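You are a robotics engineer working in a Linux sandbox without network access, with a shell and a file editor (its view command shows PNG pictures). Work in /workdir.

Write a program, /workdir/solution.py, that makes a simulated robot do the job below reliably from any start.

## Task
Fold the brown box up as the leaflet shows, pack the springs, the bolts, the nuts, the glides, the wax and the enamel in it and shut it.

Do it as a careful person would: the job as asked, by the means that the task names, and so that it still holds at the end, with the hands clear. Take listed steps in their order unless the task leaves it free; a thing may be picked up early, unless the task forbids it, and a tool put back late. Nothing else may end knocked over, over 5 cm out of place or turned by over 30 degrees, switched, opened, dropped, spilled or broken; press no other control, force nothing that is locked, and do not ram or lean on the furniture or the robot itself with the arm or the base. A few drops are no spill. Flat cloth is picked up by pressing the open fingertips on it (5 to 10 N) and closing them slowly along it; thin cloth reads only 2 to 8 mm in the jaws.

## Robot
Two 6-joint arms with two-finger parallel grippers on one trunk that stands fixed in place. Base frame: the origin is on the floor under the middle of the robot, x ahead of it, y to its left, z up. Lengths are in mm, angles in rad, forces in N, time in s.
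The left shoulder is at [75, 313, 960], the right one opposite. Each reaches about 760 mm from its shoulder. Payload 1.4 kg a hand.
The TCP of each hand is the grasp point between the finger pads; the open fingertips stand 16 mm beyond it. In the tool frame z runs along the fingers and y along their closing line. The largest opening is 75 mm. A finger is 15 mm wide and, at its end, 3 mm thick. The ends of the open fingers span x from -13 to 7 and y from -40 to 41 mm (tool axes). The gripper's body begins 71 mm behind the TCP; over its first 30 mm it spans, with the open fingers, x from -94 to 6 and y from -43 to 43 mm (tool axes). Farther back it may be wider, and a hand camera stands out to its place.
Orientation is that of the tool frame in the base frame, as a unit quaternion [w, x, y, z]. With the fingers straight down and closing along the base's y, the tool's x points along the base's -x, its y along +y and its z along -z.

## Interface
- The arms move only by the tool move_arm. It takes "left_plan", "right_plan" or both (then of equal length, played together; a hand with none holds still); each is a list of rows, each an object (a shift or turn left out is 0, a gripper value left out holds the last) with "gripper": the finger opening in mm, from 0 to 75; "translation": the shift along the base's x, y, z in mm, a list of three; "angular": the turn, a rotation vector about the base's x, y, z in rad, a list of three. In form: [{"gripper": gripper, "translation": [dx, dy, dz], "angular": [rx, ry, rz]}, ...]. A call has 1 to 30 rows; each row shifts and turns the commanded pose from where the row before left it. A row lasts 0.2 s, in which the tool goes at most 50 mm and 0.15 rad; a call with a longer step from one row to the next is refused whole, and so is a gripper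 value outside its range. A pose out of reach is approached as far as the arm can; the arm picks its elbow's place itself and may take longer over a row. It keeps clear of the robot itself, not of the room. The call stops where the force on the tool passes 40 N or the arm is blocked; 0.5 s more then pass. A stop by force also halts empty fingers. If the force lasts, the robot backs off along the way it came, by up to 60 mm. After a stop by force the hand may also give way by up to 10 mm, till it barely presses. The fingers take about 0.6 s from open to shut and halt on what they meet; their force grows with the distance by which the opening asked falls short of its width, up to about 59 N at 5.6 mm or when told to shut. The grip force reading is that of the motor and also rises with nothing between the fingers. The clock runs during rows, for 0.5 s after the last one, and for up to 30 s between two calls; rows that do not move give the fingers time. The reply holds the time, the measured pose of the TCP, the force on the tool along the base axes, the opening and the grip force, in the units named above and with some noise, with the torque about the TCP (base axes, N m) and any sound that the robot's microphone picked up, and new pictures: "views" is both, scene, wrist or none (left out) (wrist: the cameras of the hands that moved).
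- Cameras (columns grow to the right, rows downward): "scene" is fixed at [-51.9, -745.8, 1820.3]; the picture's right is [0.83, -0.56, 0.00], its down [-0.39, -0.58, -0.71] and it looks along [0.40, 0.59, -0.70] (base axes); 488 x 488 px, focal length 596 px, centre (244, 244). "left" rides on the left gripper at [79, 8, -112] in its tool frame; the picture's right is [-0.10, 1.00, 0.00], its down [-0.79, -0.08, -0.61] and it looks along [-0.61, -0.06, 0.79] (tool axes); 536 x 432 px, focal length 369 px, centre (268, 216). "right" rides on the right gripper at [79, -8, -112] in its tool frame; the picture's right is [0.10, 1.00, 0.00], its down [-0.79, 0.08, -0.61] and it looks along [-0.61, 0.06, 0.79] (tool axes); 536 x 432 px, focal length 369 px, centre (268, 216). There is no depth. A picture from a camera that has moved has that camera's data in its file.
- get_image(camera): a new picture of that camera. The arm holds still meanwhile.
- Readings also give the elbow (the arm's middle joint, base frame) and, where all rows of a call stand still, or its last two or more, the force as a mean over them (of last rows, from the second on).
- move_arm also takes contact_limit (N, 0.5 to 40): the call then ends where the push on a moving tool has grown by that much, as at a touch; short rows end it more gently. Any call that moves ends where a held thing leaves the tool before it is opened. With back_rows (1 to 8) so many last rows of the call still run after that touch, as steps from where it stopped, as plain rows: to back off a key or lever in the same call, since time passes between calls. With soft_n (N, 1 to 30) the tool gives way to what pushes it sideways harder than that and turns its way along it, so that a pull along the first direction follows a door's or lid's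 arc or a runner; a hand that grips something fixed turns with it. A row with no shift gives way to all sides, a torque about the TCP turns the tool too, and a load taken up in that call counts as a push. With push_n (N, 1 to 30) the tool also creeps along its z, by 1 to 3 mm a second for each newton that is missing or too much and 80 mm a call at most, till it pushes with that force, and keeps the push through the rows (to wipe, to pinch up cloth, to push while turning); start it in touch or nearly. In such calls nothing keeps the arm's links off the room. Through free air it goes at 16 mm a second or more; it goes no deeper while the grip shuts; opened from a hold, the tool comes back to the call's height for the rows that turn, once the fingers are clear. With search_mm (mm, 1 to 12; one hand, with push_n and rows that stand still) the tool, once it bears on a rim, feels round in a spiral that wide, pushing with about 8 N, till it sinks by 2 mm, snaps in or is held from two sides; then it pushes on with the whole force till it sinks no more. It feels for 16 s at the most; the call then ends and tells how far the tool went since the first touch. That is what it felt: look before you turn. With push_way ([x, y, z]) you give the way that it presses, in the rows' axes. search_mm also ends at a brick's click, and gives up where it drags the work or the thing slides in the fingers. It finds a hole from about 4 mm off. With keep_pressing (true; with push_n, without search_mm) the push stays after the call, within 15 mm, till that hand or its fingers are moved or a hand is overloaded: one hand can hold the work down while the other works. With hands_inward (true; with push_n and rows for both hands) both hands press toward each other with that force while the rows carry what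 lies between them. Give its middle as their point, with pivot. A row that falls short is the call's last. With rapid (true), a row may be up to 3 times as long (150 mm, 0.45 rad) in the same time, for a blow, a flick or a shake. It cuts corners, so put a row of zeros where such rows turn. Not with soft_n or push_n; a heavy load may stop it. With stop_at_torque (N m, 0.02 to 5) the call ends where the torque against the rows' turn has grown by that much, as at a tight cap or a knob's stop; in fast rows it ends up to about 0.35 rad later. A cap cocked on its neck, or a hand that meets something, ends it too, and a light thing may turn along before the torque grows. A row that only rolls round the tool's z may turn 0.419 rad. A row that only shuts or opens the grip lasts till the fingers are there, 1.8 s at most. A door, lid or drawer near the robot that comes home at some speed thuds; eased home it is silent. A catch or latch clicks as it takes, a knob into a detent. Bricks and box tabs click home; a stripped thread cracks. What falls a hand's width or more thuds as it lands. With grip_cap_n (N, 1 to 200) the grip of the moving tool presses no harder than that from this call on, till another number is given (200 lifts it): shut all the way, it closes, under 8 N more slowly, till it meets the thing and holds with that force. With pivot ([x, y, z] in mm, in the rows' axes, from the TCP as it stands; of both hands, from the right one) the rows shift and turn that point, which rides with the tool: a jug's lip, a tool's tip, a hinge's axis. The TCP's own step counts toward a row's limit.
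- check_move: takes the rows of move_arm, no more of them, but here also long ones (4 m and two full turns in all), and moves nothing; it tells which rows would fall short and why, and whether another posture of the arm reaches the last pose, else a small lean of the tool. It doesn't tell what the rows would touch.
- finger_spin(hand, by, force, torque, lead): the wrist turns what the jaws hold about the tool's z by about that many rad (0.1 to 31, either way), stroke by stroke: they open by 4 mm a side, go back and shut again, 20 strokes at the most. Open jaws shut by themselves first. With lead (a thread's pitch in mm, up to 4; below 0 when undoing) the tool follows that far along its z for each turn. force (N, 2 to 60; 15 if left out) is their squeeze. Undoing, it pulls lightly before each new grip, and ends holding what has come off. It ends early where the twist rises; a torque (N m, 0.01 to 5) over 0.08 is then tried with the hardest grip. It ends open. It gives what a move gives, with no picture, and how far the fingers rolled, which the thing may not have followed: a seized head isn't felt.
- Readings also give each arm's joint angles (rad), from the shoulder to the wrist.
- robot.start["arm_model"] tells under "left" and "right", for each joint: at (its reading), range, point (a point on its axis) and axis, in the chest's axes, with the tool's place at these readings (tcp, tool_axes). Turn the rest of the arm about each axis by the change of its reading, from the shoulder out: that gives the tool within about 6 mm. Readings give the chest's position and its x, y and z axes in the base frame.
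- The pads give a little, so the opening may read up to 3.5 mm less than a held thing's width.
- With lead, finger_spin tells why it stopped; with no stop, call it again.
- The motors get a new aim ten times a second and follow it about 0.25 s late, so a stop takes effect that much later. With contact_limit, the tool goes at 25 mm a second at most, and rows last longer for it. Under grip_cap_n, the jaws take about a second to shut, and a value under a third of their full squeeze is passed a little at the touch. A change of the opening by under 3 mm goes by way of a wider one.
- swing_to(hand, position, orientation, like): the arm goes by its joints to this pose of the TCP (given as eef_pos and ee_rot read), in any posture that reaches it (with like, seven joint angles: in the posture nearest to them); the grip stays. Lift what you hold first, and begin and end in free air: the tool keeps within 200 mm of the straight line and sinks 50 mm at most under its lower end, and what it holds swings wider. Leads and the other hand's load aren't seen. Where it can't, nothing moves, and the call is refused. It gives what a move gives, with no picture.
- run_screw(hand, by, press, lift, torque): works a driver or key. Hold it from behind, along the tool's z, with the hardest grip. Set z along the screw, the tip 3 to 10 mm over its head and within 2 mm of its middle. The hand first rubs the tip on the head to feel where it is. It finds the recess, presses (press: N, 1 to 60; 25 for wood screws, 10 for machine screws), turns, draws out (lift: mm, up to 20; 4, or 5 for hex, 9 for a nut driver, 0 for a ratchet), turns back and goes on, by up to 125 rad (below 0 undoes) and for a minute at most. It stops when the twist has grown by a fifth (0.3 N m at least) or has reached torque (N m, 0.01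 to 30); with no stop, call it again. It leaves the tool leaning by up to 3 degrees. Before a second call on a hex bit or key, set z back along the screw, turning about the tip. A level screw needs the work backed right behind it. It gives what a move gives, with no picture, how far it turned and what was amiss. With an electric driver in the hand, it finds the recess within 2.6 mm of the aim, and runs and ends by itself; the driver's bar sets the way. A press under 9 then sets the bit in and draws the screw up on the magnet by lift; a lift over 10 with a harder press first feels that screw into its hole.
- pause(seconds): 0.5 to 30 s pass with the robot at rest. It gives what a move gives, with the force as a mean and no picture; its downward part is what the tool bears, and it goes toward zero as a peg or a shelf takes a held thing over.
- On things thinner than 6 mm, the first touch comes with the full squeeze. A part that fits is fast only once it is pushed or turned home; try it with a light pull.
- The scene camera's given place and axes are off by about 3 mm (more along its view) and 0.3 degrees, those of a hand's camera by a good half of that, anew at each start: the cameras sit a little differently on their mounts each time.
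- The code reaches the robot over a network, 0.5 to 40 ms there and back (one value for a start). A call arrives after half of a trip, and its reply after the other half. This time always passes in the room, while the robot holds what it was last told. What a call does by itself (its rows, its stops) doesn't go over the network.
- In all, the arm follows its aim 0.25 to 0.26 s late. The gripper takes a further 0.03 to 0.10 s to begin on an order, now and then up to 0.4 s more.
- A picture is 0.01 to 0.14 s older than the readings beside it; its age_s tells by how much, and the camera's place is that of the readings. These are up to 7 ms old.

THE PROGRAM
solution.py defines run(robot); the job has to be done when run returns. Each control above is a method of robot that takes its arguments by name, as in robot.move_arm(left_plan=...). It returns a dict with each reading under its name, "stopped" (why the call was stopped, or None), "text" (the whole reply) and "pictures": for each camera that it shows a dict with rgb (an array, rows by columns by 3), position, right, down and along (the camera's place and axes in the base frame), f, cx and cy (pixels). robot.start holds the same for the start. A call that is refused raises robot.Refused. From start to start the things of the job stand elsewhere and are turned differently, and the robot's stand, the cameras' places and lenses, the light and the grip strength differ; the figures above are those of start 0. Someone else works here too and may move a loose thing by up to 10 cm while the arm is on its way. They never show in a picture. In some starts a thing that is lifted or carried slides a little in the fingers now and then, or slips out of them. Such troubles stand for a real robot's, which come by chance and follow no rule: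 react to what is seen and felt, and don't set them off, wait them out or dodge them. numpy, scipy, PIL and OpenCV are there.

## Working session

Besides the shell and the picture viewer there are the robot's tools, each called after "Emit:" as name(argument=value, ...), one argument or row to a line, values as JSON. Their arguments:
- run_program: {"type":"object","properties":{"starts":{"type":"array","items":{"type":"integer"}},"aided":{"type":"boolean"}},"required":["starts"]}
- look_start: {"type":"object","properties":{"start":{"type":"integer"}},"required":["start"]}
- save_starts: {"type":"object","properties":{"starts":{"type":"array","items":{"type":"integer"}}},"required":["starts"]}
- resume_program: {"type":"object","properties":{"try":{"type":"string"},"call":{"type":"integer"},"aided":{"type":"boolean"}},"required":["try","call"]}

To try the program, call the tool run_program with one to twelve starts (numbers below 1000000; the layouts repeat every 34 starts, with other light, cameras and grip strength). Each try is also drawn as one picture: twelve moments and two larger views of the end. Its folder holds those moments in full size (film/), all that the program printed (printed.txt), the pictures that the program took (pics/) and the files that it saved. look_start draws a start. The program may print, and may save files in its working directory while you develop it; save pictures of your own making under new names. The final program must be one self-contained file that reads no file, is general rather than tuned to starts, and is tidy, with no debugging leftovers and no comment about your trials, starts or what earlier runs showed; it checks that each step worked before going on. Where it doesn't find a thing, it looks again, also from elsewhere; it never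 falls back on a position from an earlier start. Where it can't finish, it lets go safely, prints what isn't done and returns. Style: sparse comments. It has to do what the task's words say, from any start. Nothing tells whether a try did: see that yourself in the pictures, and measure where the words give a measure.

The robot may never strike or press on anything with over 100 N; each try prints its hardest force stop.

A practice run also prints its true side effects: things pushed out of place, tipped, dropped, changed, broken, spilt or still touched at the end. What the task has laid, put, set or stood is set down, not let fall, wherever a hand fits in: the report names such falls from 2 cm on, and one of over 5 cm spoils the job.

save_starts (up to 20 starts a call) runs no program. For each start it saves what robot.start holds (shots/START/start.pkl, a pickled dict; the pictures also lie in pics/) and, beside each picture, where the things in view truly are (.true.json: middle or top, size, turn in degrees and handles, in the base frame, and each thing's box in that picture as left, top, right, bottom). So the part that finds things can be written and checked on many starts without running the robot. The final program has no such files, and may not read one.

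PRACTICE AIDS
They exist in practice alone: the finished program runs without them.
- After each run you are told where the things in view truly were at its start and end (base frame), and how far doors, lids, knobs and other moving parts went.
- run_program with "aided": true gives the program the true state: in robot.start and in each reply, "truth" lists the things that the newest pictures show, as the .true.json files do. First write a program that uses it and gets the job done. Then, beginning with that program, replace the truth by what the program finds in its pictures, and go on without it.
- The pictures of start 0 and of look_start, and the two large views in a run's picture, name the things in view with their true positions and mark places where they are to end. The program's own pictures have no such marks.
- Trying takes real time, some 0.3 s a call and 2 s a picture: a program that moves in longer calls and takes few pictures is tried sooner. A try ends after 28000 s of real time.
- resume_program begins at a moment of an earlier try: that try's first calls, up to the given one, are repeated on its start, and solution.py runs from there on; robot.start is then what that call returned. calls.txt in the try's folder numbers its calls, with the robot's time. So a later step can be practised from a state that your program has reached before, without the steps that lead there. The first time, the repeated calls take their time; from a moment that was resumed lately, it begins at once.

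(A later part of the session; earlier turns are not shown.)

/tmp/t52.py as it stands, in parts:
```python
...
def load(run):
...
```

View /workdir/runs/062_start41/film.png

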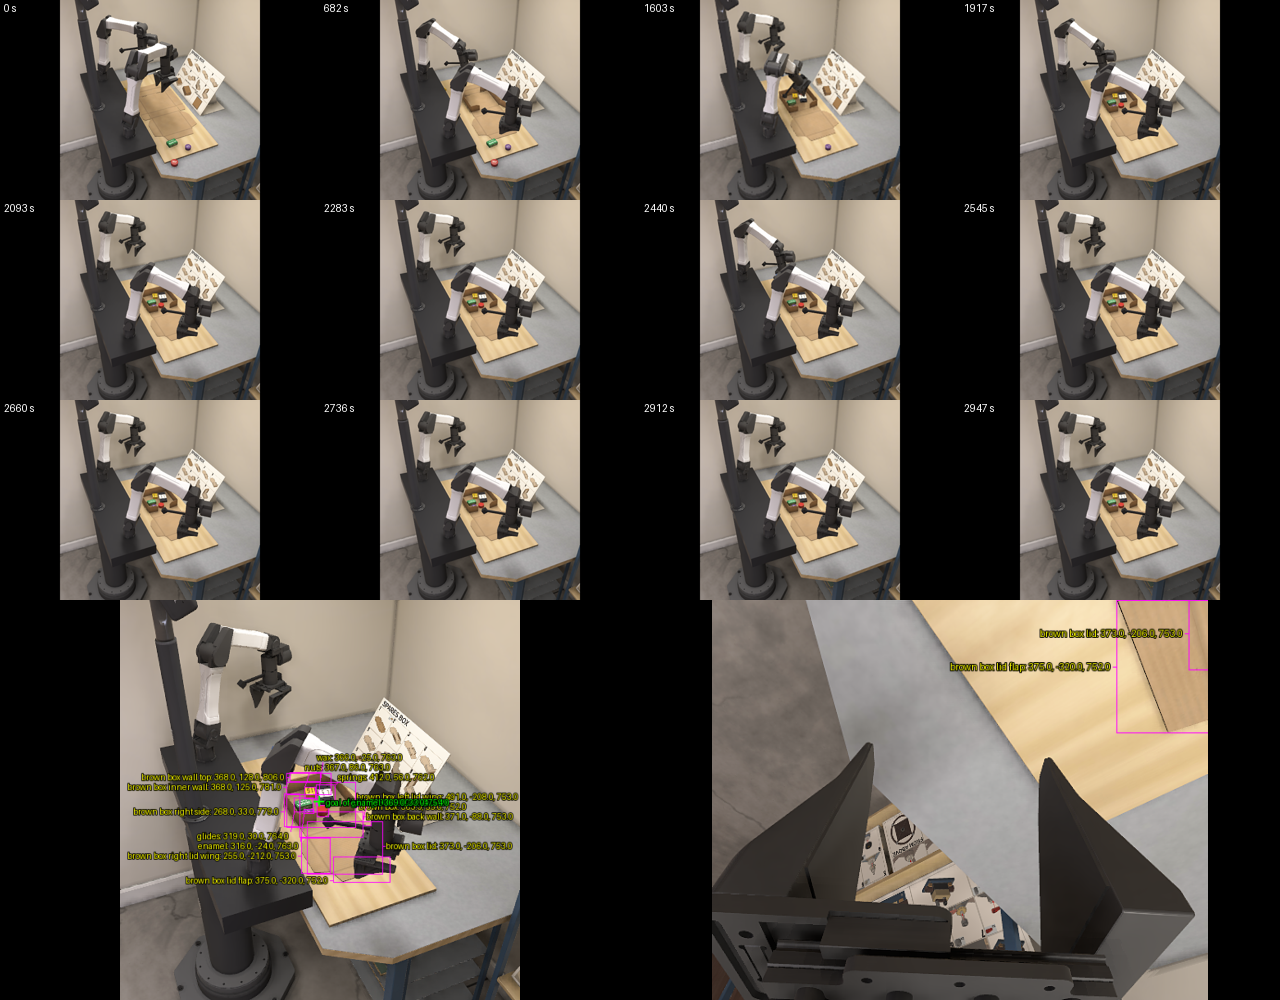

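```bash
cd /workdir; ls shots | head -50; grep -h -i bolts shots/7/*.true.json shots/7/pics/*.true.json 2>/dev/null | head -3 | cut -c1-300; ls runs | grep -E "_start(7|41)$"; ls runs/062_start41/pics | grep png | awk -F_ '$1>440' | tr '\n' ' '; cat dev/pack.py
```

```text
0
1
10
11
12
13
14
15
16
17
18
19
2
20
21
22
23
24
25
26
27
28
29
3
30
31
32
33
4
5
6
7
8
9
{"time_s": 0.0, "things": [{"name": "brown box", "centre": [360.0, 38.0, 752.0], "size": [203.0, 193.0, 3.0], "yaw": -180.0, "tilt": 0, "foot_top_z": [751.0, 754.0], "box": [0, 216, 20, 245]}, {"name": "springs", "centre": [524.0, 380.0, 759.0], "size": [100.0, 49.0, 16.0], "yaw": -98.0, "tilt": 0, 
{"time_s": 0.0, "things": [{"name": "brown box", "centre": [360.0, 38.0, 752.0], "size": [203.0, 193.0, 3.0], "yaw": -180.0, "tilt": 0, "foot_top_z": [751.0, 754.0], "box": [331, 0, 536, 229]}, {"name": "springs", "centre": [524.0, 380.0, 759.0], "size": [100.0, 49.0, 16.0], "yaw": -98.0, "tilt": 0,
{"time_s": 0.0, "things": [{"name": "brown box", "centre": [360.0, 38.0, 752.0], "size": [203.0, 193.0, 3.0], "yaw": -180.0, "tilt": 0, "foot_top_z": [751.0, 754.0], "box": [177, 181, 268, 276]}, {"name": "springs", "centre": [524.0, 380.0, 759.0], "size": [100.0, 49.0, 16.0], "yaw": -98.0, "tilt": 
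052_start7
053_start7
055_start7
056_start7
058_start7
062_start41
1000_right.png 1002_scene.png 1003_right.png 1006_right.png 1007_right.png 1008_right.png 1009_right.png 1011_scene.png 1012_right.png 1015_right.png 1016_right.png 1017_right.png 1018_right.png 1020_scene.png 1021_right.png 1024_right.png 1025_right.png 1026_right.png 1027_right.png 1029_scene.png 1030_right.png 1033_right.png 1034_right.png 1035_right.png 1036_right.png 1038_scene.png 1039_right.png 1042_right.png 1043_right.png 1044_right.png 1045_right.png 1047_scene.png 1048_right.png 1051_right.png 1052_right.png 1053_right.png 1054_right.png 1056_scene.png 1057_right.png 1060_right.png 1061_right.png 1062_right.png 1063_right.png 1065_scene.png 1066_right.png 1069_right.png 1070_right.png 1073_scene.png 1074_left.png 1075_left.png 1075_scene.png 443_right.png 444_right.png 446_left.png 449_left.png 451_left.png 461_left.png 461_scene.png 472_left.png 473_left.png 475_right.png 476_right.png 478_scene.png 479_right.png 482_right.png 483_right.png 484_right.png 485_right.png 487_scene.png 488_right.png 491_right.png 492_right.png 493_right.png 494_right.png 496_scene.png 497_right.png 500_right.png 501_right.png 502_right.png 503_right.png 505_scene.png 506_right.png 509_right.png 510_right.png 511_right.png 512_right.png 514_scene.png 515_right.png 518_right.png 519_right.png 520_right.png 521_right.png 523_scene.png 524_right.png 527_right.png 528_right.png 529_right.png 530_right.png 532_scene.png 533_right.png 536_right.png 537_right.png 538_right.png 539_right.png 541_scene.png 542_right.png 545_right.png 546_right.png 549_scene.png 550_left.png 551_left.png 551_scene.png 552_left.png 555_left.png 557_left.png 566_left.png 566_scene.png 575_left.png 577_right.png 579_right.png 581_right.png 590_right.png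 590_scene.png 600_right.png 601_right.png 604_right.png 606_right.png 619_right.png 622_right.png 624_right.png 627_right.png 637_right.png 637_scene.png 649_right.png 650_right.png 653_right.png 655_right.png 665_right.png 665_scene.png 676_right.png 677_right.png 678_right.png 680_scene.png 681_right.png 684_right.png 685_right.png 686_right.png 687_right.png 689_scene.png 690_right.png 693_right.png 694_right.png 695_right.png 696_right.png 698_scene.png 699_right.png 702_right.png 703_right.png 704_right.png 705_right.png 707_scene.png 708_right.png 711_right.png 712_right.png 713_right.png 714_right.png 716_scene.png 717_right.png 720_right.png 721_right.png 722_right.png 723_right.png 725_scene.png 726_right.png 729_right.png 730_right.png 731_right.png 732_right.png 734_scene.png 735_right.png 738_right.png 739_right.png 740_right.png 741_right.png 743_scene.png 744_right.png 747_right.png 748_right.png 751_scene.png 752_left.png 753_left.png 753_scene.png 756_scene.png 757_left.png 758_left.png 758_scene.png 760_right.png 761_right.png 763_scene.png 764_right.png 767_right.png 768_right.png 769_right.png 770_right.png 772_scene.png 773_right.png 776_right.png 777_right.png 778_right.png 779_right.png 781_scene.png 782_right.png 785_right.png 786_right.png 787_right.png 788_right.png 790_scene.png 791_right.png 794_right.png 795_right.png 796_right.png 797_right.png 799_scene.png 800_right.png 803_right.png 804_right.png 805_right.png 806_right.png 808_scene.png 809_right.png 812_right.png 813_right.png 814_right.png 815_right.png 817_scene.png 818_right.png 821_right.png 822_right.png 823_right.png 824_right.png 826_scene.png 827_right.png 830_right.png 831_right.png 834_scene.png 835_left.png 836_left.png 836_scene.png 838_right.png 839_right.png 841_scene.png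 842_right.png 845_right.png 846_right.png 847_right.png 848_right.png 850_scene.png 851_right.png 854_right.png 855_right.png 856_right.png 857_right.png 859_scene.png 860_right.png 863_right.png 864_right.png 865_right.png 866_right.png 868_scene.png 869_right.png 872_right.png 873_right.png 874_right.png 875_right.png 877_scene.png 878_right.png 881_right.png 882_right.png 883_right.png 884_right.png 886_scene.png 887_right.png 890_right.png 891_right.png 892_right.png 893_right.png 895_scene.png 896_right.png 899_right.png 900_right.png 901_right.png 902_right.png 904_scene.png 905_right.png 908_right.png 909_right.png 912_scene.png 913_left.png 914_left.png 914_scene.png 917_scene.png 918_left.png 919_left.png 919_scene.png 921_right.png 922_right.png 924_scene.png 925_right.png 928_right.png 929_right.png 930_right.png 931_right.png 933_scene.png 934_right.png 937_right.png 938_right.png 939_right.png 940_right.png 942_scene.png 943_right.png 946_right.png 947_right.png 948_right.png 949_right.png 951_scene.png 952_right.png 955_right.png 956_right.png 957_right.png 958_right.png 960_scene.png 961_right.png 964_right.png 965_right.png 966_right.png 967_right.png 969_scene.png 970_right.png 973_right.png 974_right.png 975_right.png 976_right.png 978_scene.png 979_right.png 982_right.png 983_right.png 984_right.png 985_right.png 987_scene.png 988_right.png 991_right.png 992_right.png 995_scene.png 996_left.png 997_left.png 997_scene.png 999_right.png 

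# where each item goes if the hand can get there: x, y and turn in the box
SLOTS = {'springs': (52, 20, 90), 'bolts': (-52, 47, 0), 'nuts': (3, 50, 90), 'glides': (-52, -3, 0), 'wax': (12, -55, 0), 'enamel': (-50, -58, 0)}
ROOM = vec(-82, -78, 3), vec(82, 72, 46)
# where each hand can put an item down that is in the blank's way
LAY_BY = {'left': (vec(-60, 245, 0), vec(150, 330, 28)), 'right': (vec(-85, -320, 3), vec(85, -185, 31))}
FINGER_RIM = SKIN.reshape(-1, 5, 2, 3)[::2, ::4].reshape(-1, 3)
PAD = vec(-2, 0, 11)


def fingers(grip):
    rim = FINGER_RIM + (0, grip / 2, 0)
    return np.r_[rim, rim * (1, -1, 1)]


def fits_in(item):
    """Whether an item in the box's frame leaves room for the lid, its wings and its flap."""
    skin = item.skin()
    return (skin.min(0) > ROOM[0] - (9, 11, 20)).all() and (skin.max(0) < ROOM[1] + (9, 8, 5)).all()


class Tray:
    """The open box or a lay-by and what lies there as a map of heights, and the places in it for a held item."""

    def __init__(self, rig, item, others, room=ROOM, margin=3):
        self.rig, self.on_edge, self.others, self.room, self.known = rig, item.tilt() > 60, others, room, {}
        self.slot = SLOTS[item.name][:2] if room is ROOM else np.mean(room, 0)[:2]
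        x, y = np.mgrid[-500:500, -500:500]
        self.height = np.where(((abs(x) > 94) | (y > 83) | (y < -86) & (abs(x) > 36)) & (room is ROOM), 59, room[0][2]).astype(np.float32)
        self.booked = np.zeros_like(self.height)
        for other, (x, y, deg) in SLOTS.items():
            if other in others:
                self.paint(self.height, others[other], others[other].skin()[:, 2].max(), margin)
                self.paint(self.booked, others[other], .7, margin + 4)
            elif other != item.name:
                self.paint(self.booked, Item(other, vec(x, y, 0), swivel(UP, deg)), 1, 4)

    def paint(self, plane, item, value, margin):
        hull = cv2.convexHull(np.rint(item.skin()[:, 1::-1] + 500).astype(np.int32))
        mask = cv2.dilate(cv2.fillConvexPoly(np.zeros(plane.shape, np.uint8), hull, 1), cv2.getStructuringElement(cv2.MORPH_ELLIPSE, (2 * margin + 1,) * 2))
        np.maximum(plane, mask * np.float32(value), out=plane)

    def under(self, plane, spots, points):
        i, j = [np.rint(a[:, :2]).astype(int) @ (1000, 1) for a in (spots + 500, points.clip(-160, 160))]
        return plane.ravel()[i[:, None] + j]

    def place(self, s, held, width):
        """The cost and the hand's way of the best place for an item held as given in tool axes, or None."""
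        key = s, width, *np.rint(np.r_[held.c / 3, abs(held.R[:, 2]) * 12, held.R[0, 2] * held.R[2, 2] * 12, abs(held.R[1, 0]) * (not is_round(held.name))])
            self.known[key] = self.search(s, held, width)

    def search(self, s, held, width):
        best = (45, None)
        for pitch in sorted(range(-42, 43, 7), key=lambda deg: held.out_of(0, DOWN @ ry(np.radians(deg))).tilt()):
            R = DOWN @ ry(np.radians(pitch))
            item = held.out_of(0, R)
            tilt, fall = item.tilt(), item.c[2] - item.toppled().c[2]
            price = abs(pitch) / 25 + (tilt / 5 + fall / 4 if tilt < 48 and fall < 14 else 22 if tilt > 80 and self.on_edge else 99)
            for yaw in range(0, 360, 15) if price < best[0] else ():
                best = min(best, self.at_turn(s, held, width, swivel(UP, yaw) @ R, price), key=lambda b: b[0])
        return best if best[1] else None

    def at_turn(self, s, held, width, R, price):
        rig, item = self.rig, held.out_of(0, R)
        foot = vec(*item.c[:2], item.skin()[:, 2].min())
        flat = item.toppled().skin() - foot
        body, hand = np.r_[item.skin()[::2] - foot, flat], np.r_[fingers(width + 12), PALM] @ R.T - foot
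        low, high = (self.room[0] - body.min(0))[:2], (self.room[1] - body.max(0))[:2]
        corners = grid(*[np.linspace(a, b, 3) for a, b in zip(low, high)], (3,))
        margin = vec(*[min(ik(s, rig.F @ (p - foot + UP * h) + rig.o, rig.F @ R)[1] + h / 2e3 for h in (0, 110)) for p in corners]).reshape(3, 3)
        if margin.max() < .1 or (low > high).any():
            return 99, None
        spots = grid(*[np.linspace(a, b, 25) for a, b in zip(low, high)], (0,))
        blend = np.maximum(0, 1 - abs(np.linspace(0, 2, 25)[:, None] - np.arange(3)))
        margin = (blend @ margin @ blend.T).ravel()
        below = self.under(self.height, spots, body)
        spots[:, 2] = below.max(1)
        borne = (below > spots[:, 2:] - 2).mean(1)
        lift = np.maximum((self.under(self.height, spots, hand) - hand[:, 2]).max(1) - spots[:, 2], 0)
        cost = price + np.linalg.norm(spots[:, :2] - self.slot, axis=1) / 20 + lift + np.maximum(.25 - margin, 0) * 30
        cost += np.where(spots[:, 2] > 4, 20 * (1.35 - borne), 10 * self.under(self.booked, spots, body).mean(1))
        cost += 99 * ((margin < .1) | (lift > 6) | (borne < .75) | (spots[:, 2] + flat[:, 2].max() > self.room[1][2]))
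        k = cost.argmin()
        return cost[k], Way(spots[k] + UP * lift[k] - foot, R, at=(0, 0, 0))


def in_hand(item, w, axis):
    """An item in tool axes, once the jaws have centred it and squared its given axis with them."""
    held = item.into(w.tcp(), w.R)
    a = w.R.T @ axis
    square = turn(np.cross(a, (0, 1, 0)) * np.sign(a[1]))
    return Item(item.name, held.c * (1, 0, 1), square @ held.R)


def grasps(item, height_under):
    """Ways of putting the open fingers round an item: cost, way, the item's axis between them and its width."""
    k = abs(item.R[2]).argmax()
    if is_round(item.name):
        axes = [(item.R @ level(deg), item.half[0]) for deg in range(0, 360, 20)] + [(item.R[:, 2] * m, item.half[2]) for m in (1, -1)]
    else:
        axes = [(item.R[:, j] * m, item.half[j]) for j in range(3) for m in (1, -1)]
    for axis, half in axes:
        if half > 31 or abs(axis[2]) > .65:
            continue
        lean = np.degrees(np.arcsin(abs(axis[2])))
        for follow in (1, .5) if lean > 8 else (0,):
            y = unit(axis * (1, 1, follow))
            upright = aim(y * y[2] - UP, np.cross(UP, y))
            along = item.R[:, abs(upright[:, 0] @ item.R).argmax()]
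            end = item.half @ abs(along @ item.R) - 22
            for pitch in (0, -14, 14, -26, 26, -34, 34, -41, 41):
                R = upright @ ry(np.radians(pitch))
                for spare, off in product((13, 8), (0, end)[:1 + (end > 10 and abs(pitch) > 20)]):
                    w = Way(item.c - along * np.sign(along[:2] @ R[:2, 2]) * off, R, min(75, 2 * (half + spare)), at=PAD)
                    P = np.r_[fingers(w.grip), fingers(2 * half)] @ w.R.T + w.tcp()
                    lift = max(0, (height_under(P) + 3 - P[:, 2]).max() / -upright[2, 2])
                    if lift < (item.half[2] - 1 if k == 2 else 6):
                        cost = lift * .8 + abs(pitch) / 12 + lean * (1.2 - follow) / 4 + (13 - w.grip / 2 + half) * .7 + off / 4
                        yield cost, w.by(-upright[:, 2] * lift), axis, 2 * half


def backed(w, mm):
    return w.by(-w.R[:, 2] * mm)


class Packer(Bench):
    carrier = None

    def height_under(self, P):
        return np.where(within(PARTS['near wing'][3], P) | within(PARTS['lid'][3], P), 3, ground(P @ self.rig.F.T + self.rig.o, self.board) - self.rig.o[2])

    def raised(self, w, mm):
        """The way moved up, square to its closing line. From under the stand's edge a hand comes out along its fingers."""
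        if (self.rig.F @ w.p + self.rig.o)[0] < 215 and w.R[0, 2] < 0:
            return backed(w, -mm / w.R[2, 2])
        return w.by(unit(UP - w.R[:, 1] * w.R[2, 1]) * mm)

    def standing(self):
        return {name: frame for name, frame in self.shape().items() if name.split()[0] in ('near', 'far', 'front', 'top', 'inner') and 'wing' not in name}

    def choose(self, name, tray, keep=None):
        """The best grasp from which the item can also be put in the box: hand, way, axis and width. keep is a grasp to stay near."""
        rig, item = self.rig, self.loose[name].into(self.rig.o, self.rig.F)
        planner, walls, best = self.planner(name), self.standing(), (60, None)
        options = [(cost + (np.linalg.norm(log(w.R @ keep[1].R.T)) * 8 + 9 * (s != keep[0]) if keep else 0), s, w, axis, width)
                   for cost, w, axis, width in grasps(item, self.height_under) for s in SIGN if ik(s, rig.F @ w.tcp() + rig.o, rig.F @ w.R)[1] > 0]
        for cost, s, w, axis, width in sorted(options, key=lambda o: o[0]):
            if cost + 1 > best[0] or best[1] and len(tray.known) > 6:
                break
            room = planner.rate(s, [(w, walls), (backed(w, 40).but(grip=75), walls), (backed(w, 90).but(grip=75), walls)], clear_of_tip=64)[0]
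            room = min(room, panel_gap(fingers(w.grip) @ w.R.T + w.tcp(), walls) - 3)
            cost += max(0, 12 - room) * .7
            if room > -2 * bool(keep) and cost + 1 < best[0]:
                place = tray.place(s, in_hand(item, w, axis), width)
                if place and cost + place[0] < best[0]:
                    best = cost + place[0], (s, w, axis, width)
                    note = f'cost {cost:.1f}+{place[0]:.1f} room {room:.0f}'  #D
        if best[1]: print('  choose', name, best[1][0], note, 'z', best[1][1].R[:, 2] * 57, 'x', best[1][1].R[:, 0], best[1][1].grip, best[1][3])  #D
        return best[1]

    def screens(self):
        """The upper halves of the walls, which may hide items."""
        walls = [np.c_[PARTS[name][3], np.zeros(len(PARTS[name][3]))] @ Q.T + t for name, (Q, t) in self.standing().items()]
        return [np.maximum(P, (-1e3, -1e3, 27)) @ self.rig.F.T + self.rig.o for P in walls if P[:, 2].max() > 27]

    def spot(self, name, view, radius=2000):
        """Notes where a view shows an item, if it does within a radius of its last place."""
        known = self.loose[name]
        item = find_item(name, [view], self.board, self.rig.o, known)
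        if item and known and np.linalg.norm(item.c - known.c) > radius:
            item = None
        report_item(self, name, item, 'spot')  #D
        self.loose[name] = item or self.loose[name]
        return item

    def glance(self, name, s):
        self.rig.snap([s], 'wrist')
        return self.spot(name, Shot(self.rig, s).view(self.rig.cal[s], screens=self.screens()), 130)

    def peer(self, name, place, roll=0, tilt=0):
        """Looks for an item at a place with the nearer hand."""
        rig = self.rig
        s = 'left' if (rig.F @ place + rig.o)[1] > 0 else 'right'
        shot = self.look_at(s, place, roll, tilt, (-35, 0, 128))
        return shot and self.spot(name, shot.view(rig.cal[s], screens=self.screens()))

    def locate(self, name):
        """Looks for an item where it was, then over the whole bench."""
        rig, known = self.rig, self.loose[name]
        if known and any(self.peer(name, known.into(rig.o, rig.F).c, roll, tilt) for roll, tilt in ((30, 0), (-40, 10))):
            return
        for s in SIGN:
            self.park(s)
        rig.snap(SIGN, 'scene')
        if self.spot(name, self.scene_view(self.screens())):
            self.peer(name, self.loose[name].into(rig.o, rig.F).c)
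            return
        places = grid((-170, 0, 170), (440, 260, 80, -100, -280, -460, -620), (0,))
        start = known.into(rig.o, rig.F).c if known else vec(0, 0, 0)
        if not any(self.peer(name, place) for place in sorted(places, key=lambda p: np.linalg.norm(p - start))):
            raise Trouble(f'the {name} cannot be found')

    def lower(self, s, w, height):
        """Comes down on w in short steps; gives the height at which something bore the hand, or 0."""
        rig = self.rig
        free = rig.push(s)[2]
        for h in np.arange(0, height - 2, 6)[::-1]:
            ok = rig.go({s: self.raised(w, h)}, step=6, rest=2)
            above = rig.here(s, w.at, True).p[2] - w.p[2]
            rig.show(f'lower {h} free {free:.1f}', s)  #D
            if not ok or free - rig.push(s)[2] > 7 and above > h + 1:
                return max(above, 0)
        return 0

    def nudge(self, name):
        """Drags an item that cannot be gripped where it lies clear of the board's rim and toward the middle of an arm's reach."""
        rig, item = self.rig, self.loose[name].into(self.rig.o, self.rig.F)
        if (abs(item.c[:2]) < 95).all():
            raise Trouble(f'the {name} cannot be gripped in the box')
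        s = 'left' if self.loose[name].c[1] > 0 else 'right'
        planner, walls, bearing = self.planner(name), self.standing(), self.bearing(s, item.c)
        hand, top = fingers(0), item.skin()[:, 2].max()

        def options():
            for course, length in product(range(0, 360, 30), (100, 50) if any(grasps(item, self.height_under)) else (50,)):
                d = level(bearing + course)
                swept = (item.skin()[::3] + np.arange(15, length, 10)[:, None, None] * d).reshape(-1, 3)
                end = item.c + d * (length - 10)
                x, y, _ = rig.F @ end + rig.o - (60, 300 * SIGN[s], 0)
                if np.hypot(x, y) > 640 or (self.height_under(swept) - swept[:, 2]).max() > 8 and item.tilt() < 5:
                    continue
                moved = Item(name, vec(*end[:2], self.height_under(end[None])[0] + item.half[2]), item.toppled().R)
                cost = abs(np.hypot(x, y) - 380) / 10 + max(0, 220 - x) / 5 + max(0, y + 300 * SIGN[s] + 170 - rig.wall) / 6
                cost += 12 * all(ik(s, rig.F @ w.tcp() + rig.o, rig.F @ w.R)[1] < .08 for _, w, _, _ in grasps(moved, self.height_under))
                cost += 5 * self.tried.count((name, course)) + 90 * (1 - abs(d @ item.R).max()) * (length < 100)
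                cost += 20 * (min([other.gaps(swept).min() for other in planner.items], default=9) < 4) + 35 * (panel_gap(swept, walls) < 6)
                for tilt in (0, 20, -20, 30, -30, 38, 44):
                    for roll in (0, -50, 50, -95, 95):
                        R = swivel(np.cross(level(bearing), UP), tilt) @ aim(-UP, level(bearing + 180 + roll))

                        def way(mm, R=R, d=d):
                            P = (hand - TIP) @ R.T + (*(item.c + d * mm)[:2], 0)
                            floor = np.max([self.height_under(P + d * k) for k in (-25, 0, 10)], 0)
                            return Way((*(item.c + d * mm)[:2], (floor + np.clip(top - floor - 7, 0, 3) - P[:, 2]).max()), R, 0)
                        first = next(mm for mm in range(-20, -140, -5) if item.gaps(hand @ R.T + way(mm).tcp()).min() > 7 or mm < -130)
                        if first > -90:
                            yield cost + abs(tilt) / 6, s, [(way(mm).by(UP * h), walls) for mm in (first, first + length / 2, first + length) for h in (0, 100)], (way, first, course, length)
        found = planner.best(options())
        if not found or found[0][1] < 0:
            raise Trouble(f'the {name} cannot be reached')
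        way, first, course, length = found[0][-1]
        self.tried.append((name, course))
        print('  nudge', name, vec(*found[0][:3]), way(first).p, way(first + length).p, way(0).R[:, 2] * 57, way(0).R[:, 0])  #D
        self.park(OTHER[s])
        self.travel(s, way(first), grip_cap_n=10)
        rig.reach(s, way(first).by(UP * 30), tol=2, step=20)
        if self.lower(s, way(first), 30) < 5:
            for mm in range(first + 25, first + length + 1, 25):
                going = rig.go({s: [way(k) for k in (mm - 17, mm - 8, mm)]}, step=5, rest=1)
                rig.show('drag', s)  #D
                if not going or np.linalg.norm(rig.here(s).p - way(mm).p) > 20:
                    break
        now = rig.here(s)
        rig.go({s: [now.by(unit(way(first).p - way(0).p) * 8), now.by(unit(way(first).p - way(0).p) * 8 + UP * 40)]}, step=10)
        self.loose[name] = Item(name, item.c + (now.p - way(first).p) * (.8, .8, 0), item.R).out_of(rig.o, rig.F)

    def pick(self, name, tray):
        """Grips an item and lifts it; gives the hand, the item in its axes and the width, or None."""
        rig, choice = self.rig, self.choose(name, tray)
        if not choice:
            return self.nudge(name)
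        for back in (90, 40):
            for _ in range(3):
                s, w, axis, width = choice
                look = backed(w, back).but(grip=75)
                if np.linalg.norm(log(rig.here(s).R @ w.R.T)) > .3 or np.linalg.norm(rig.here(s, w.at).p - look.p) > 70:
                    self.park(OTHER[s])
                    self.travel(s, backed(w, 90).but(grip=75), grip_cap_n=25)
                rig.go({s: look}, step=20, rest=3)
                if not self.glance(name, s) and back == 90 and not self.peer(name, w.p):
                    return
                choice = self.choose(name, tray, choice)
                if not choice:
                    return
                if choice[0] == s and np.linalg.norm(choice[1].p - w.p) < 12 and np.linalg.norm(log(choice[1].R @ w.R.T)) < .3:
                    break
        s, w, axis, width = choice
        rig.reach(s, self.raised(w, 24), tol=1.5, step=15, grip_cap_n=25)
        above = self.lower(s, w, 24)
        if above < 5:
            shut = self.raised(w, above + (above > 0)).but(grip=0)
            held = in_hand(self.loose[name].into(rig.o, rig.F), rig.here(s), axis)
            rig.go({s: shut}, rest=7)
            print('  grip', name, rig.last[s + '_grip_width'], width)  #D
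            if -6 < rig.last[s + '_grip_width'] - width < 5:
                self.carrier = s
                if rig.go({s: [self.raised(shut, 30), backed(self.raised(shut, 30), 45)]}, step=10) and rig.last[s + '_grip_width'] > width - 6:
                    return s, held, width
                return self.set_down()
        self.let_go(s, w.grip)

    def let_go(self, s, grip):
        rig = self.rig
        now = rig.here(s, loaded=True)
        rig.go({s: now}, step=4)
        rig.go({s: now.but(grip=min(grip, 75))}, rest=4)
        clear = self.raised(now, 30)
        clear = clear.by(UP * max(0, 70 - clear.p[2]))
        rig.go({s: [self.raised(now, 10), self.raised(now, 30), clear, backed(clear, 15).but(grip=75)]}, step=12, rest=3)
        self.carrier = None

    def set_down(self):
        """Lowers what a hand still carries onto whatever is under it."""
        rig, s = self.rig, self.carrier
        now = rig.here(s)
        if rig.last[s + '_grip_width'] > 8:
            self.lower(s, self.raised(now, -now.p[2] - 8), now.p[2] + 8)
        self.let_go(s, rig.last[s + '_grip_width'] + 12)

    def withdraw(self):
        """Lets go of everything and takes both hands to rest."""
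        rig = self.rig
        if self.carrier:
            self.set_down()
        busy = [s for s in SIGN if not self.parked(s)]
        for s in busy:
            width = rig.last[s + '_grip_width']
            now = rig.here(s, loaded=True).but(grip=min(75, width + 20) if width > 1.5 else None)
            rig.go({s: now}, step=6, rest=3)
            if now.p[2] < 90:
                with suppress(Trouble):
                    rig.go({s: self.above(s, backed(now, 35), 0)}, step=10)
        for s in sorted(busy, key=lambda s: -SIGN[s] * rig.here(s).p[1]) * 3:
            with suppress(Trouble):
                self.edge_away(s)
                self.park(s)

    def edge_away(self, s):
        """Moves a hand up and outward in short steps till it is well clear of the other arm."""
        rig = self.rig
        for _ in range(5):
            other, now = rig.balls(OTHER[s]), rig.here(s)
            if ball_gap(rig.balls(s), other) > 25:
                break
            steps = [now.by(d) for d in grid((-15, 0, 15), (0, 20 * SIGN[s]), (5, 20)) if rig.joints(s, now.by(d), 1)[2] > 0]
            rig.go({s: max(steps, key=lambda w: ball_gap(arm_balls(s, rig.joints(s, w, 1)[0]), other), default=now)}, step=10, rest=1)

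    def put(self, name, s, held, width, tray):
        """Sets the held item down in the box. Where it lands on another's edge, it tries again with more room."""
        rig, placed = self.rig, tray.place(s, held, width)
        for margin in (7, 11, None):
            if not placed:
                break
            w = placed[1]
            hang = max(((TIP - held.skin()) @ R[2]).max() for R in (rig.here(s).R, w.R))
            if not self.travel(s, w, height=75 + hang, rest=2):
                break
            self.look(s)
            if not rig.reach(s, self.raised(w, 26), tol=1.5, step=15) or rig.last[s + '_grip_width'] < width - 6:
                break
            placed = self.lower(s, w, 26) > 9 and margin and Tray(rig, self.loose[name], tray.others, tray.room, margin).place(s, held, width)
            if not placed:
                self.carrier = None
        now = rig.here(s, loaded=True)
        self.loose[name] = held.out_of(now.tcp(), now.R).toppled().out_of(rig.o, rig.F)
        report_item(self, name, self.loose[name], 'put')  #D
        if self.carrier:
            self.set_down()
        else:
            self.let_go(s, width + 12)

    def carry(self, name, room, done):
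        """Takes an item to the box or a lay-by, as often as it takes till it is seen to lie as it should."""
        rig, seen = self.rig, False
        for _ in range(8):
            if not seen:
                self.locate(name)
            item = self.loose[name].into(rig.o, rig.F)
            others = self.packed if room is ROOM else {other.name: other for other in self.planner(name).items}
            tray = Tray(rig, item, others, room)
            if done(item, tray):
                return item
            got, seen = self.pick(name, tray), False
            if got:
                self.put(name, *got, tray)
                felt = self.loose[name]
                seen = self.glance(name, got[0]) or self.peer(name, felt.into(rig.o, rig.F).c, 30)
                if seen and np.linalg.norm(seen.c - felt.c) < 15 and felt.tilt() < 60:
                    self.loose[name] = Item(name, felt.c + (seen.c - felt.c) * (.4, .4, 0), felt.R, seen.sightings)
        raise Trouble(f'the {name} cannot be put in place')

    def pack(self, name):
        def done(item, tray):
            wedged = (abs(item.c[:2]) < 92).all() and item.skin()[:, 2].max() < 58
            return fits_in(item) or wedged and not self.choose(name, tray)
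        self.packed[name] = self.carry(name, ROOM, done)
        del self.loose[name]

    def take_stock(self):
        if not self.loose:
            self.survey()
        for name, item in self.loose.items():
            if not item:
                with suppress(Trouble):
                    self.locate(name)
            report_item(self, name, self.loose[name], 'survey')  #D

    def persist(self, step):
        """Carries out a step; where it breaks off, frees the hands, finds the box again and takes it up anew."""
        for _ in range(2):
            try:
                return step()
            except Trouble as why:
                print('!! persist', end=' ')  #D
                print(why)
            self.withdraw()
            if self.loose or self.packed:
                with suppress(Trouble):
                    self.seek_box()
        step()

    def pack_all(self):
        for name in list(ITEMS) * 2:
            print('==', name, self.rig.robot.n)  #D
            try:
                if name in self.loose:
                    self.pack(name)
            except Trouble as why:
                print(f'{name}: {why}')
                self.withdraw()
                self.seek_box()
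        if self.loose:
            raise Trouble('not packed: ' + ', '.join(self.loose))
```

```bash
cd /workdir; python3 - <<'E'
import json,glob
for f in glob.glob('shots/7/pics/*.true.json')+glob.glob('shots/7/*.true.json'):
    d=json.load(open(f)); print(f,[(t['name'],t.get('centre'),t.get('yaw')) for t in d['things'] if 'box ' not in t['name']])
from PIL import Image, ImageDraw
names='475_right 476_right 478_scene 479_right 482_right 483_right 484_right 485_right 487_scene 549_scene 550_left 551_left'.split()
W=Image.new('RGB',(536*4,432*3))
for i,n in enumerate(names):
    im=Image.open(f'runs/062_start41/pics/{n}.png').convert('RGB'); ImageDraw.Draw(im).text((4,4),n,fill=(255,255,0)); W.paste(im,(536*(i%4),432*(i//4)))
W.resize((1608,972)).save('/tmp/m.png')
E
cat dev/items.py; sed -n 445,475p runs/062_start41/calls.txt | cut -c1-160
```

```text
shots/7/pics/000_scene.true.json [('brown box', [360.0, 38.0, 752.0], -180.0), ('springs', [524.0, 380.0, 759.0], -98.0), ('bolts', [369.0, 407.0, 756.0], 153.0), ('nuts', [183.0, 248.0, 759.0], -155.0), ('glides', [287.0, -369.0, 761.0], -173.0), ('wax', [242.0, -497.0, 749.0], -29.0), ('enamel', [356.0, -434.0, 760.0], -13.0), ('packing board', [360.0, -44.0, 745.0], -90.0)]
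shots/7/pics/000_right.true.json [('brown box', [360.0, 38.0, 752.0], -180.0), ('springs', [524.0, 380.0, 759.0], -98.0), ('bolts', [369.0, 407.0, 756.0], 153.0), ('nuts', [183.0, 248.0, 759.0], -155.0), ('glides', [287.0, -369.0, 761.0], -173.0), ('wax', [242.0, -497.0, 749.0], -29.0), ('enamel', [356.0, -434.0, 760.0], -13.0), ('packing board', [360.0, -44.0, 745.0], -90.0)]
shots/7/pics/000_left.true.json [('brown box', [360.0, 38.0, 752.0], -180.0), ('springs', [524.0, 380.0, 759.0], -98.0), ('bolts', [369.0, 407.0, 756.0], 153.0), ('nuts', [183.0, 248.0, 759.0], -155.0), ('glides', [287.0, -369.0, 761.0], -173.0), ('wax', [242.0, -497.0, 749.0], -29.0), ('enamel', [356.0, -434.0, 760.0], -13.0), ('packing board', [360.0, -44.0, 745.0], -90.0)]


ITEMS = {'springs': (100, 49, 16), 'bolts': (60, 36, 20), 'nuts': (42, 32, 19), 'glides': (56, 36, 20), 'wax': (40, 40, 19), 'enamel': (34, 34, 19)}
# bearing, least strength and spread of each colour in the plane of log(R/G) and log(G/B)
HUES = {'bolts': (228, .18, .5), 'nuts': (84, .5, .17), 'glides': (138, .17, .55), 'wax': (6, .28, .35), 'enamel': (306, .15, .55)}
COMPASS = np.array([level(a)[:2] for a in range(0, 360, 15)])


def is_round(name):
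    return ITEMS[name][0] == ITEMS[name][1]


def item_skin(name):
    half = vec(*ITEMS[name]) / 2
    if is_round(name):
        return np.array([(*xy * k, z) for xy in COMPASS for k, z in ((1, 1), (1, -1), (.5, -1))]) * half
    return grid(np.linspace(-1, 1, 9), np.linspace(-1, 1, 5), (-1, 1)) * half


ITEM_SKIN = {name: item_skin(name) for name in ITEMS}


class Item:
    """An item with its middle c and axes R."""

    def __init__(self, name, c, R, sightings=()):
        self.name, self.c, self.R, self.half, self.sightings = name, c, R, vec(*ITEMS[name]) / 2, list(sightings)

    def skin(self):
        return ITEM_SKIN[self.name] @ self.R.T + self.c

    def into(self, o, F):
        return Item(self.name, F.T @ (self.c - o), F.T @ self.R, self.sightings)

    def out_of(self, o, F):
        return Item(self.name, F @ self.c + o, F @ self.R, self.sightings)

    def tilt(self):
        return np.degrees(np.arccos(min(1, abs(self.R[2, 2]))))

    def toppled(self):
        """The item once it has tipped from its lowest edge onto a face."""
        skin, k = self.skin(), 2 if self.tilt() < 60 else abs(self.R[2]).argmax()
        up = self.R[:, k] * np.sign(self.R[2, k])
        Q = turn(np.cross(up, UP) * np.arccos(min(up[2], 1)) / max(np.hypot(*up[:2]), 1e-6) * (k == 2 or not is_round(self.name)))
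        foot = skin[skin[:, 2].argmin()]
        return Item(self.name, Q @ (self.c - foot) + foot, Q @ self.R)

    def gaps(self, points):
        P = abs((points - self.c) @ self.R)
        if is_round(self.name):
            P[:, 0], P[:, 1] = np.hypot(P[:, 0], P[:, 1]), 0
        P -= self.half
        return np.linalg.norm(np.maximum(P, 0), axis=1) + np.minimum(P.max(1), 0)


def ground(P, board):
    """The height of the table, the board or the flat card under points of the base frame, with some room at the edges."""
    o, F = board
    xy = ((P - o) @ F)[:, :2]
    outside = np.maximum(BOARD_OUTLINE.min(0) - xy, xy - BOARD_OUTLINE.max(0)).max(1)
    return BOARD_TOP - np.clip(outside * 3 - 6, 0, 11) + 3 * (abs(xy - (0, -140)) < (152, 250)).all(1)


def coloured_blobs(view, name):
    """Picture outlines of the item's colour; those that may belong together are joined."""
    bearing, least, spread = HUES[name]
    along, across = [view.tint @ level(bearing + k)[:2].astype(np.float32) for k in (0, 90)]
    mask = cv2.morphologyEx(((along > least) & (abs(across) < along * spread)).astype(np.uint8), cv2.MORPH_CLOSE, np.ones((3, 3)))
    contours = cv2.findContours(cv2.morphologyEx(mask, cv2.MORPH_OPEN, np.ones((3, 3))), cv2.RETR_EXTERNAL, cv2.CHAIN_APPROX_NONE)[0]
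    blobs = [(view.on_level(c[:, 0], BOARD_TOP + 8), c[:, 0]) for c in contours]
    blobs = [(P.mean(0), uv) for P, uv in blobs if 10 < np.ptp(P, axis=0).max() < ITEMS[name][0] * 1.5 + 25]
    return [np.concatenate([uv for p, uv in blobs if np.linalg.norm(p - place) < ITEMS[name][0] * .7]) for place, _ in blobs]


def banded_blobs(view):
    """Picture outlines of two dark ends with a light label between them, as the springs show."""
    P = grid(np.arange(-800, 800, 3.), np.arange(60, 900, 3.), (BOARD_TOP + 10,))[:, [1, 0, 2]].reshape(280, -1, 3)
    uv = view.project(P)[0]
    light, _, yellow, _ = cv2.blur(view.sample(uv), (3, 3)).transpose(2, 0, 1)
    uv = uv.astype(np.float32)
    unseen = cv2.remap(view.arms, uv[..., 0], uv[..., 1], cv2.INTER_NEAREST, borderValue=1).astype(np.float32)
    lit, dark = np.pad(light - 9 * unseen - np.maximum(yellow - .3, 0), 24), np.pad(light + 9 * unseen, 24, constant_values=9)
    scores = []
    for yaw in range(0, 180, 10):
        def at(plane, xs, ys):
            return [plane[24 + i:, 24 + j:][:len(P), :P.shape[1]] for i, j, _ in np.rint(grid(xs, ys, (0,)) @ rz(np.radians(yaw)).T / 3).astype(int)]
        ends = np.max(at(dark, (-38, 38), (-13, 13)), 0)
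        around = np.mean(np.minimum(at(dark, (-38, 38), (-40, 40)) + at(dark, (-64, 64), (0,)), ends + .6), 0)
        scores.append(np.minimum(np.min(at(lit, (-15, 15), (-13, 13)), 0) - ends, (around - ends) * 2) + np.mean(at(lit, (-19, 19), (-17, 17)), 0) / 9 - np.mean(at(dark, (-31, 31, -44, 44), (-18, 18)), 0).clip(0, 6) / 9)
    k, i, j = np.unravel_index(np.argmax(scores), np.shape(scores))
    if scores[k][i, j] < .5:
        return []
    R, mask = rz(np.radians(10 * k)), np.zeros_like(view.arms)
    for end in (-1, 1):
        core, room = [view.project(grid(vec(*xs) * end, ys, zs) @ R.T + P[i, j])[0] for xs, ys, zs in (((34, 38, 42), (-12, -4, 4, 12), (0,)), ((24, 58), (-32, 32), (-14, 2)))]
        shade = np.median(view.sample(core[None])[0, :, 0])
        mask |= cv2.fillConvexPoly(np.zeros_like(mask), cv2.convexHull(room.astype(np.int32)), 1) & (view.planes[..., 0] < shade + .19)
    uv = cv2.findNonZero(cv2.morphologyEx(mask & ~view.arms, cv2.MORPH_OPEN, np.ones((3, 3))))
    return [] if uv is None else [cv2.convexHull(uv)[:, 0]]


def outlines(view, name, board, z):
    """Where a picture shows something like the item: (place, picture outline, how far its area is off)."""
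    length, width, height = ITEMS[name]
    found = []
    for uv in coloured_blobs(view, name) if name in HUES else banded_blobs(view):
        moments = cv2.moments(cv2.convexHull(view.on_level(uv, z)[:, :2].astype(np.float32)))
        place = vec(moments['m10'], moments['m01'], z * moments['m00']) / max(moments['m00'], 1)
        slant = np.linalg.norm((view.c - place)[:2]) / (view.c - place)[2]
        share = moments['m00'] / (length * width * (.79 if is_round(name) else 1) + slant * height * (length + width) / 2)
        x, y, _ = (place - board[0]) @ board[1]
        if .5 < share < 1.5 and -340 < x < (205 if abs(y) < 230 else 340) and -760 < y < 560 and view.arms[uv[:, 1], uv[:, 0]].mean() < .4:
            found.append((place, uv, abs(share - 1)))
    return found


def at_rest(name, p, R0, floor):
    """An item at p (x, y, turn) in the board's frame, on a level floor or, with None, leaning on the board's rim; and how far that is from possible."""
    R = rz(p[2] / 40) @ R0
    skin = ITEM_SKIN[name] @ R.T
    beyond = np.r_[BOARD_OUTLINE.min(0) - p[:2], p[:2] - BOARD_OUTLINE.max(0)]
    out, d = COMPASS[(12, 18, 0, 6)[beyond.argmax()]], beyond.max()
    extent, c = (skin[:, :2] @ out).max(), vec(*p[:2], (floor or 0) - skin[:, 2].min())
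    if floor is not None:
        return c, R, max(0, extent - d - 2 if floor < 0 else d - 1)
    Q, rim = turn(vec(-out[1], out[0], 0) * np.arcsin(11 / max(d + extent, 14))), vec(*p[:2] - out * d, 0)
    return Q @ (c - rim) + rim, Q @ R, max(0, -d - 5, d - extent)


def fit_item(name, sightings, board, box, height):
    """The resting pose whose silhouettes match (view, outline) pairs best, and the mismatch. The last pair counts most for the place."""
    o, F = board
    bounds = []
    for view, uv in sightings:
        reach = uv @ COMPASS.T
        rim = uv[reach.argmax(0)]
        clear = view.inside(rim) & (view.sample((rim + 2 * COMPASS)[None])[0, :, 3] < (.5 if name in HUES else 2))
        clear &= cv2.dilate(view.arms, np.ones((7, 7)))[rim[:, 1], rim[:, 0]] == 0
        scale = np.linalg.norm(view.c - view.on_level(rim, BOARD_TOP).mean(0)) / view.f
        weight = clear / (.7 + .6 / scale)
        pan = COMPASS * weight[:, None] * (.5 if view is sightings[-1][0] else 2) / scale
        bounds.append((view, reach.max(0) + (.3 if name in HUES else .8), weight, np.linalg.inv(np.linalg.cholesky(np.eye(len(pan)) + pan @ pan.T))))
    (x, y), (a, b), yaw = cv2.minAreaRect(((view.on_level(uv, BOARD_TOP + height + 8) - o) @ F)[:, :2].astype(np.float32))
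    on_card = (abs((x, y) - ((box - o) @ F)[:2] - (0, -122)) < (112, 226)).all()
    floors, doubt = ((max(height, 3),), (200, 6, 5, 5)) if on_card else ((0, None, -11), (200, 1, 1.5, 1.5))

    def pose(p, R0, floor):
        c, R, wrong = at_rest(name, p[:3] + (x, y, 0), R0, floor)
        return Item(name, c + UP * p[3], turn((*p[4:] / 40, 0)) @ R, sightings).out_of(o, F), wrong

    def misses(p, R0, floor):
        item, wrong = pose(p, R0, floor)
        skin, k = item.skin(), abs(item.R[2]).argmax()
        upper = (skin - item.c) @ item.R[:, k] * item.R[2, k] > -1
        out = [p[2:] / doubt, [wrong / 1.5]]
        for view, seen, weight, whiten in bounds:
            reach = view.project(skin)[0] @ COMPASS.T - seen
            # a shaded flank may be missing from the outline
            least = np.clip(0, reach[upper].max(0), reach.max(0))
            miss = whiten @ ((least + 1.5 * np.tanh((reach.max(0) - least) / 3)) * weight)
            out.append(np.sign(miss) * np.sqrt(2 * np.log1p(miss ** 2 / 2)))
        return np.concatenate(out)
    headings = [rz(np.radians(yaw + 90 * (a < b) + k)) for k in (0, 60, 120)]
    starts = [(0, R0) for R0 in headings[:1 if is_round(name) else 3]] + [(2 if is_round(name) else 6, R0 @ rx(np.pi / 2)) for R0 in headings[:3 if is_round(name) else 1]]
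    fits = [(least_squares(misses, np.zeros(6), args=(R0, floor), max_nfev=12, x_scale=3, ftol=1e-2), price, R0, floor)
            for price, R0 in starts for floor in floors if at_rest(name, vec(x, y, 0), R0, floor)[2] < 20 and not (price and floor is None)]
    fit, _, R0, floor = min(fits, key=lambda f: f[0].cost + f[1])
    return pose(fit.x, R0, floor)[0], fit.cost / max(sum((b[2] > 0).sum() for b in bounds) - 6, .1)


def find_item(name, views, board, box, known=None):
    """The item that most of the views agree on, or None. What was seen of it before helps, unless it has been moved."""
    height = known.skin()[:, 2].min() - BOARD_TOP if known else 0
    height *= 0 < height < 30
    seen = [(place, view, uv, off) for view in views for place, uv, off in outlines(view, name, board, BOARD_TOP + height + 8)]
    groups = [{id(view): (off, view, uv) for p, view, uv, off in sorted(seen, key=lambda a: -a[3]) if np.linalg.norm(p - place) < 25} for place, *_ in seen]
    tried = []
    for group in sorted(groups, key=lambda g: -sum(1 - off for off, _, _ in g.values())):
        sightings = [(view, uv) for _, view, uv in sorted(group.values(), key=lambda a: a[0])[3::-1]]
        if len(tried) < 4 and not any(uv is other for other in tried for _, uv in sightings):
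            view, uv = sightings[-1]
            there = known and np.linalg.norm((view.on_level(uv, known.c[2]).mean(0) - known.c)) < 15
            for earlier in (known.sightings[-3:], []) if there else ([],):
                item, misfit = fit_item(name, earlier + sightings, board, box, height)
                print('   fit', name, len(earlier), len(group), item.c, f'tilt {item.tilt():.0f} misfit {misfit:.2f}')  #D
                if misfit < .7:
                    return item
            tried.append(uv)
445 1243.7 s move_arm
446 1246.9 s move_arm
447 1252.5 s move_arm
448 1253.8 s move_arm
449 1254.6 s move_arm
450 1260.8 s move_arm
451 1263.6 s move_arm
452 1268.0 s move_arm
453 1271.1 s move_arm
454 1271.8 s move_arm
455 1275.0 s move_arm
456 1280.7 s move_arm
457 1282.0 s move_arm
458 1282.8 s move_arm
459 1289.0 s move_arm
460 1291.8 s move_arm
461 1296.2 s move_arm
462 1299.3 s move_arm
463 1300.0 s move_arm
464 1303.2 s move_arm
465 1308.9 s move_arm
466 1310.2 s move_arm
467 1310.9 s move_arm
468 1317.1 s move_arm
469 1319.9 s move_arm
470 1324.3 s move_arm
471 1327.5 s move_arm
472 1328.2 s move_arm
473 1331.5 s move_arm
474 1337.1 s move_arm
475 1338.5 s move_arm
```

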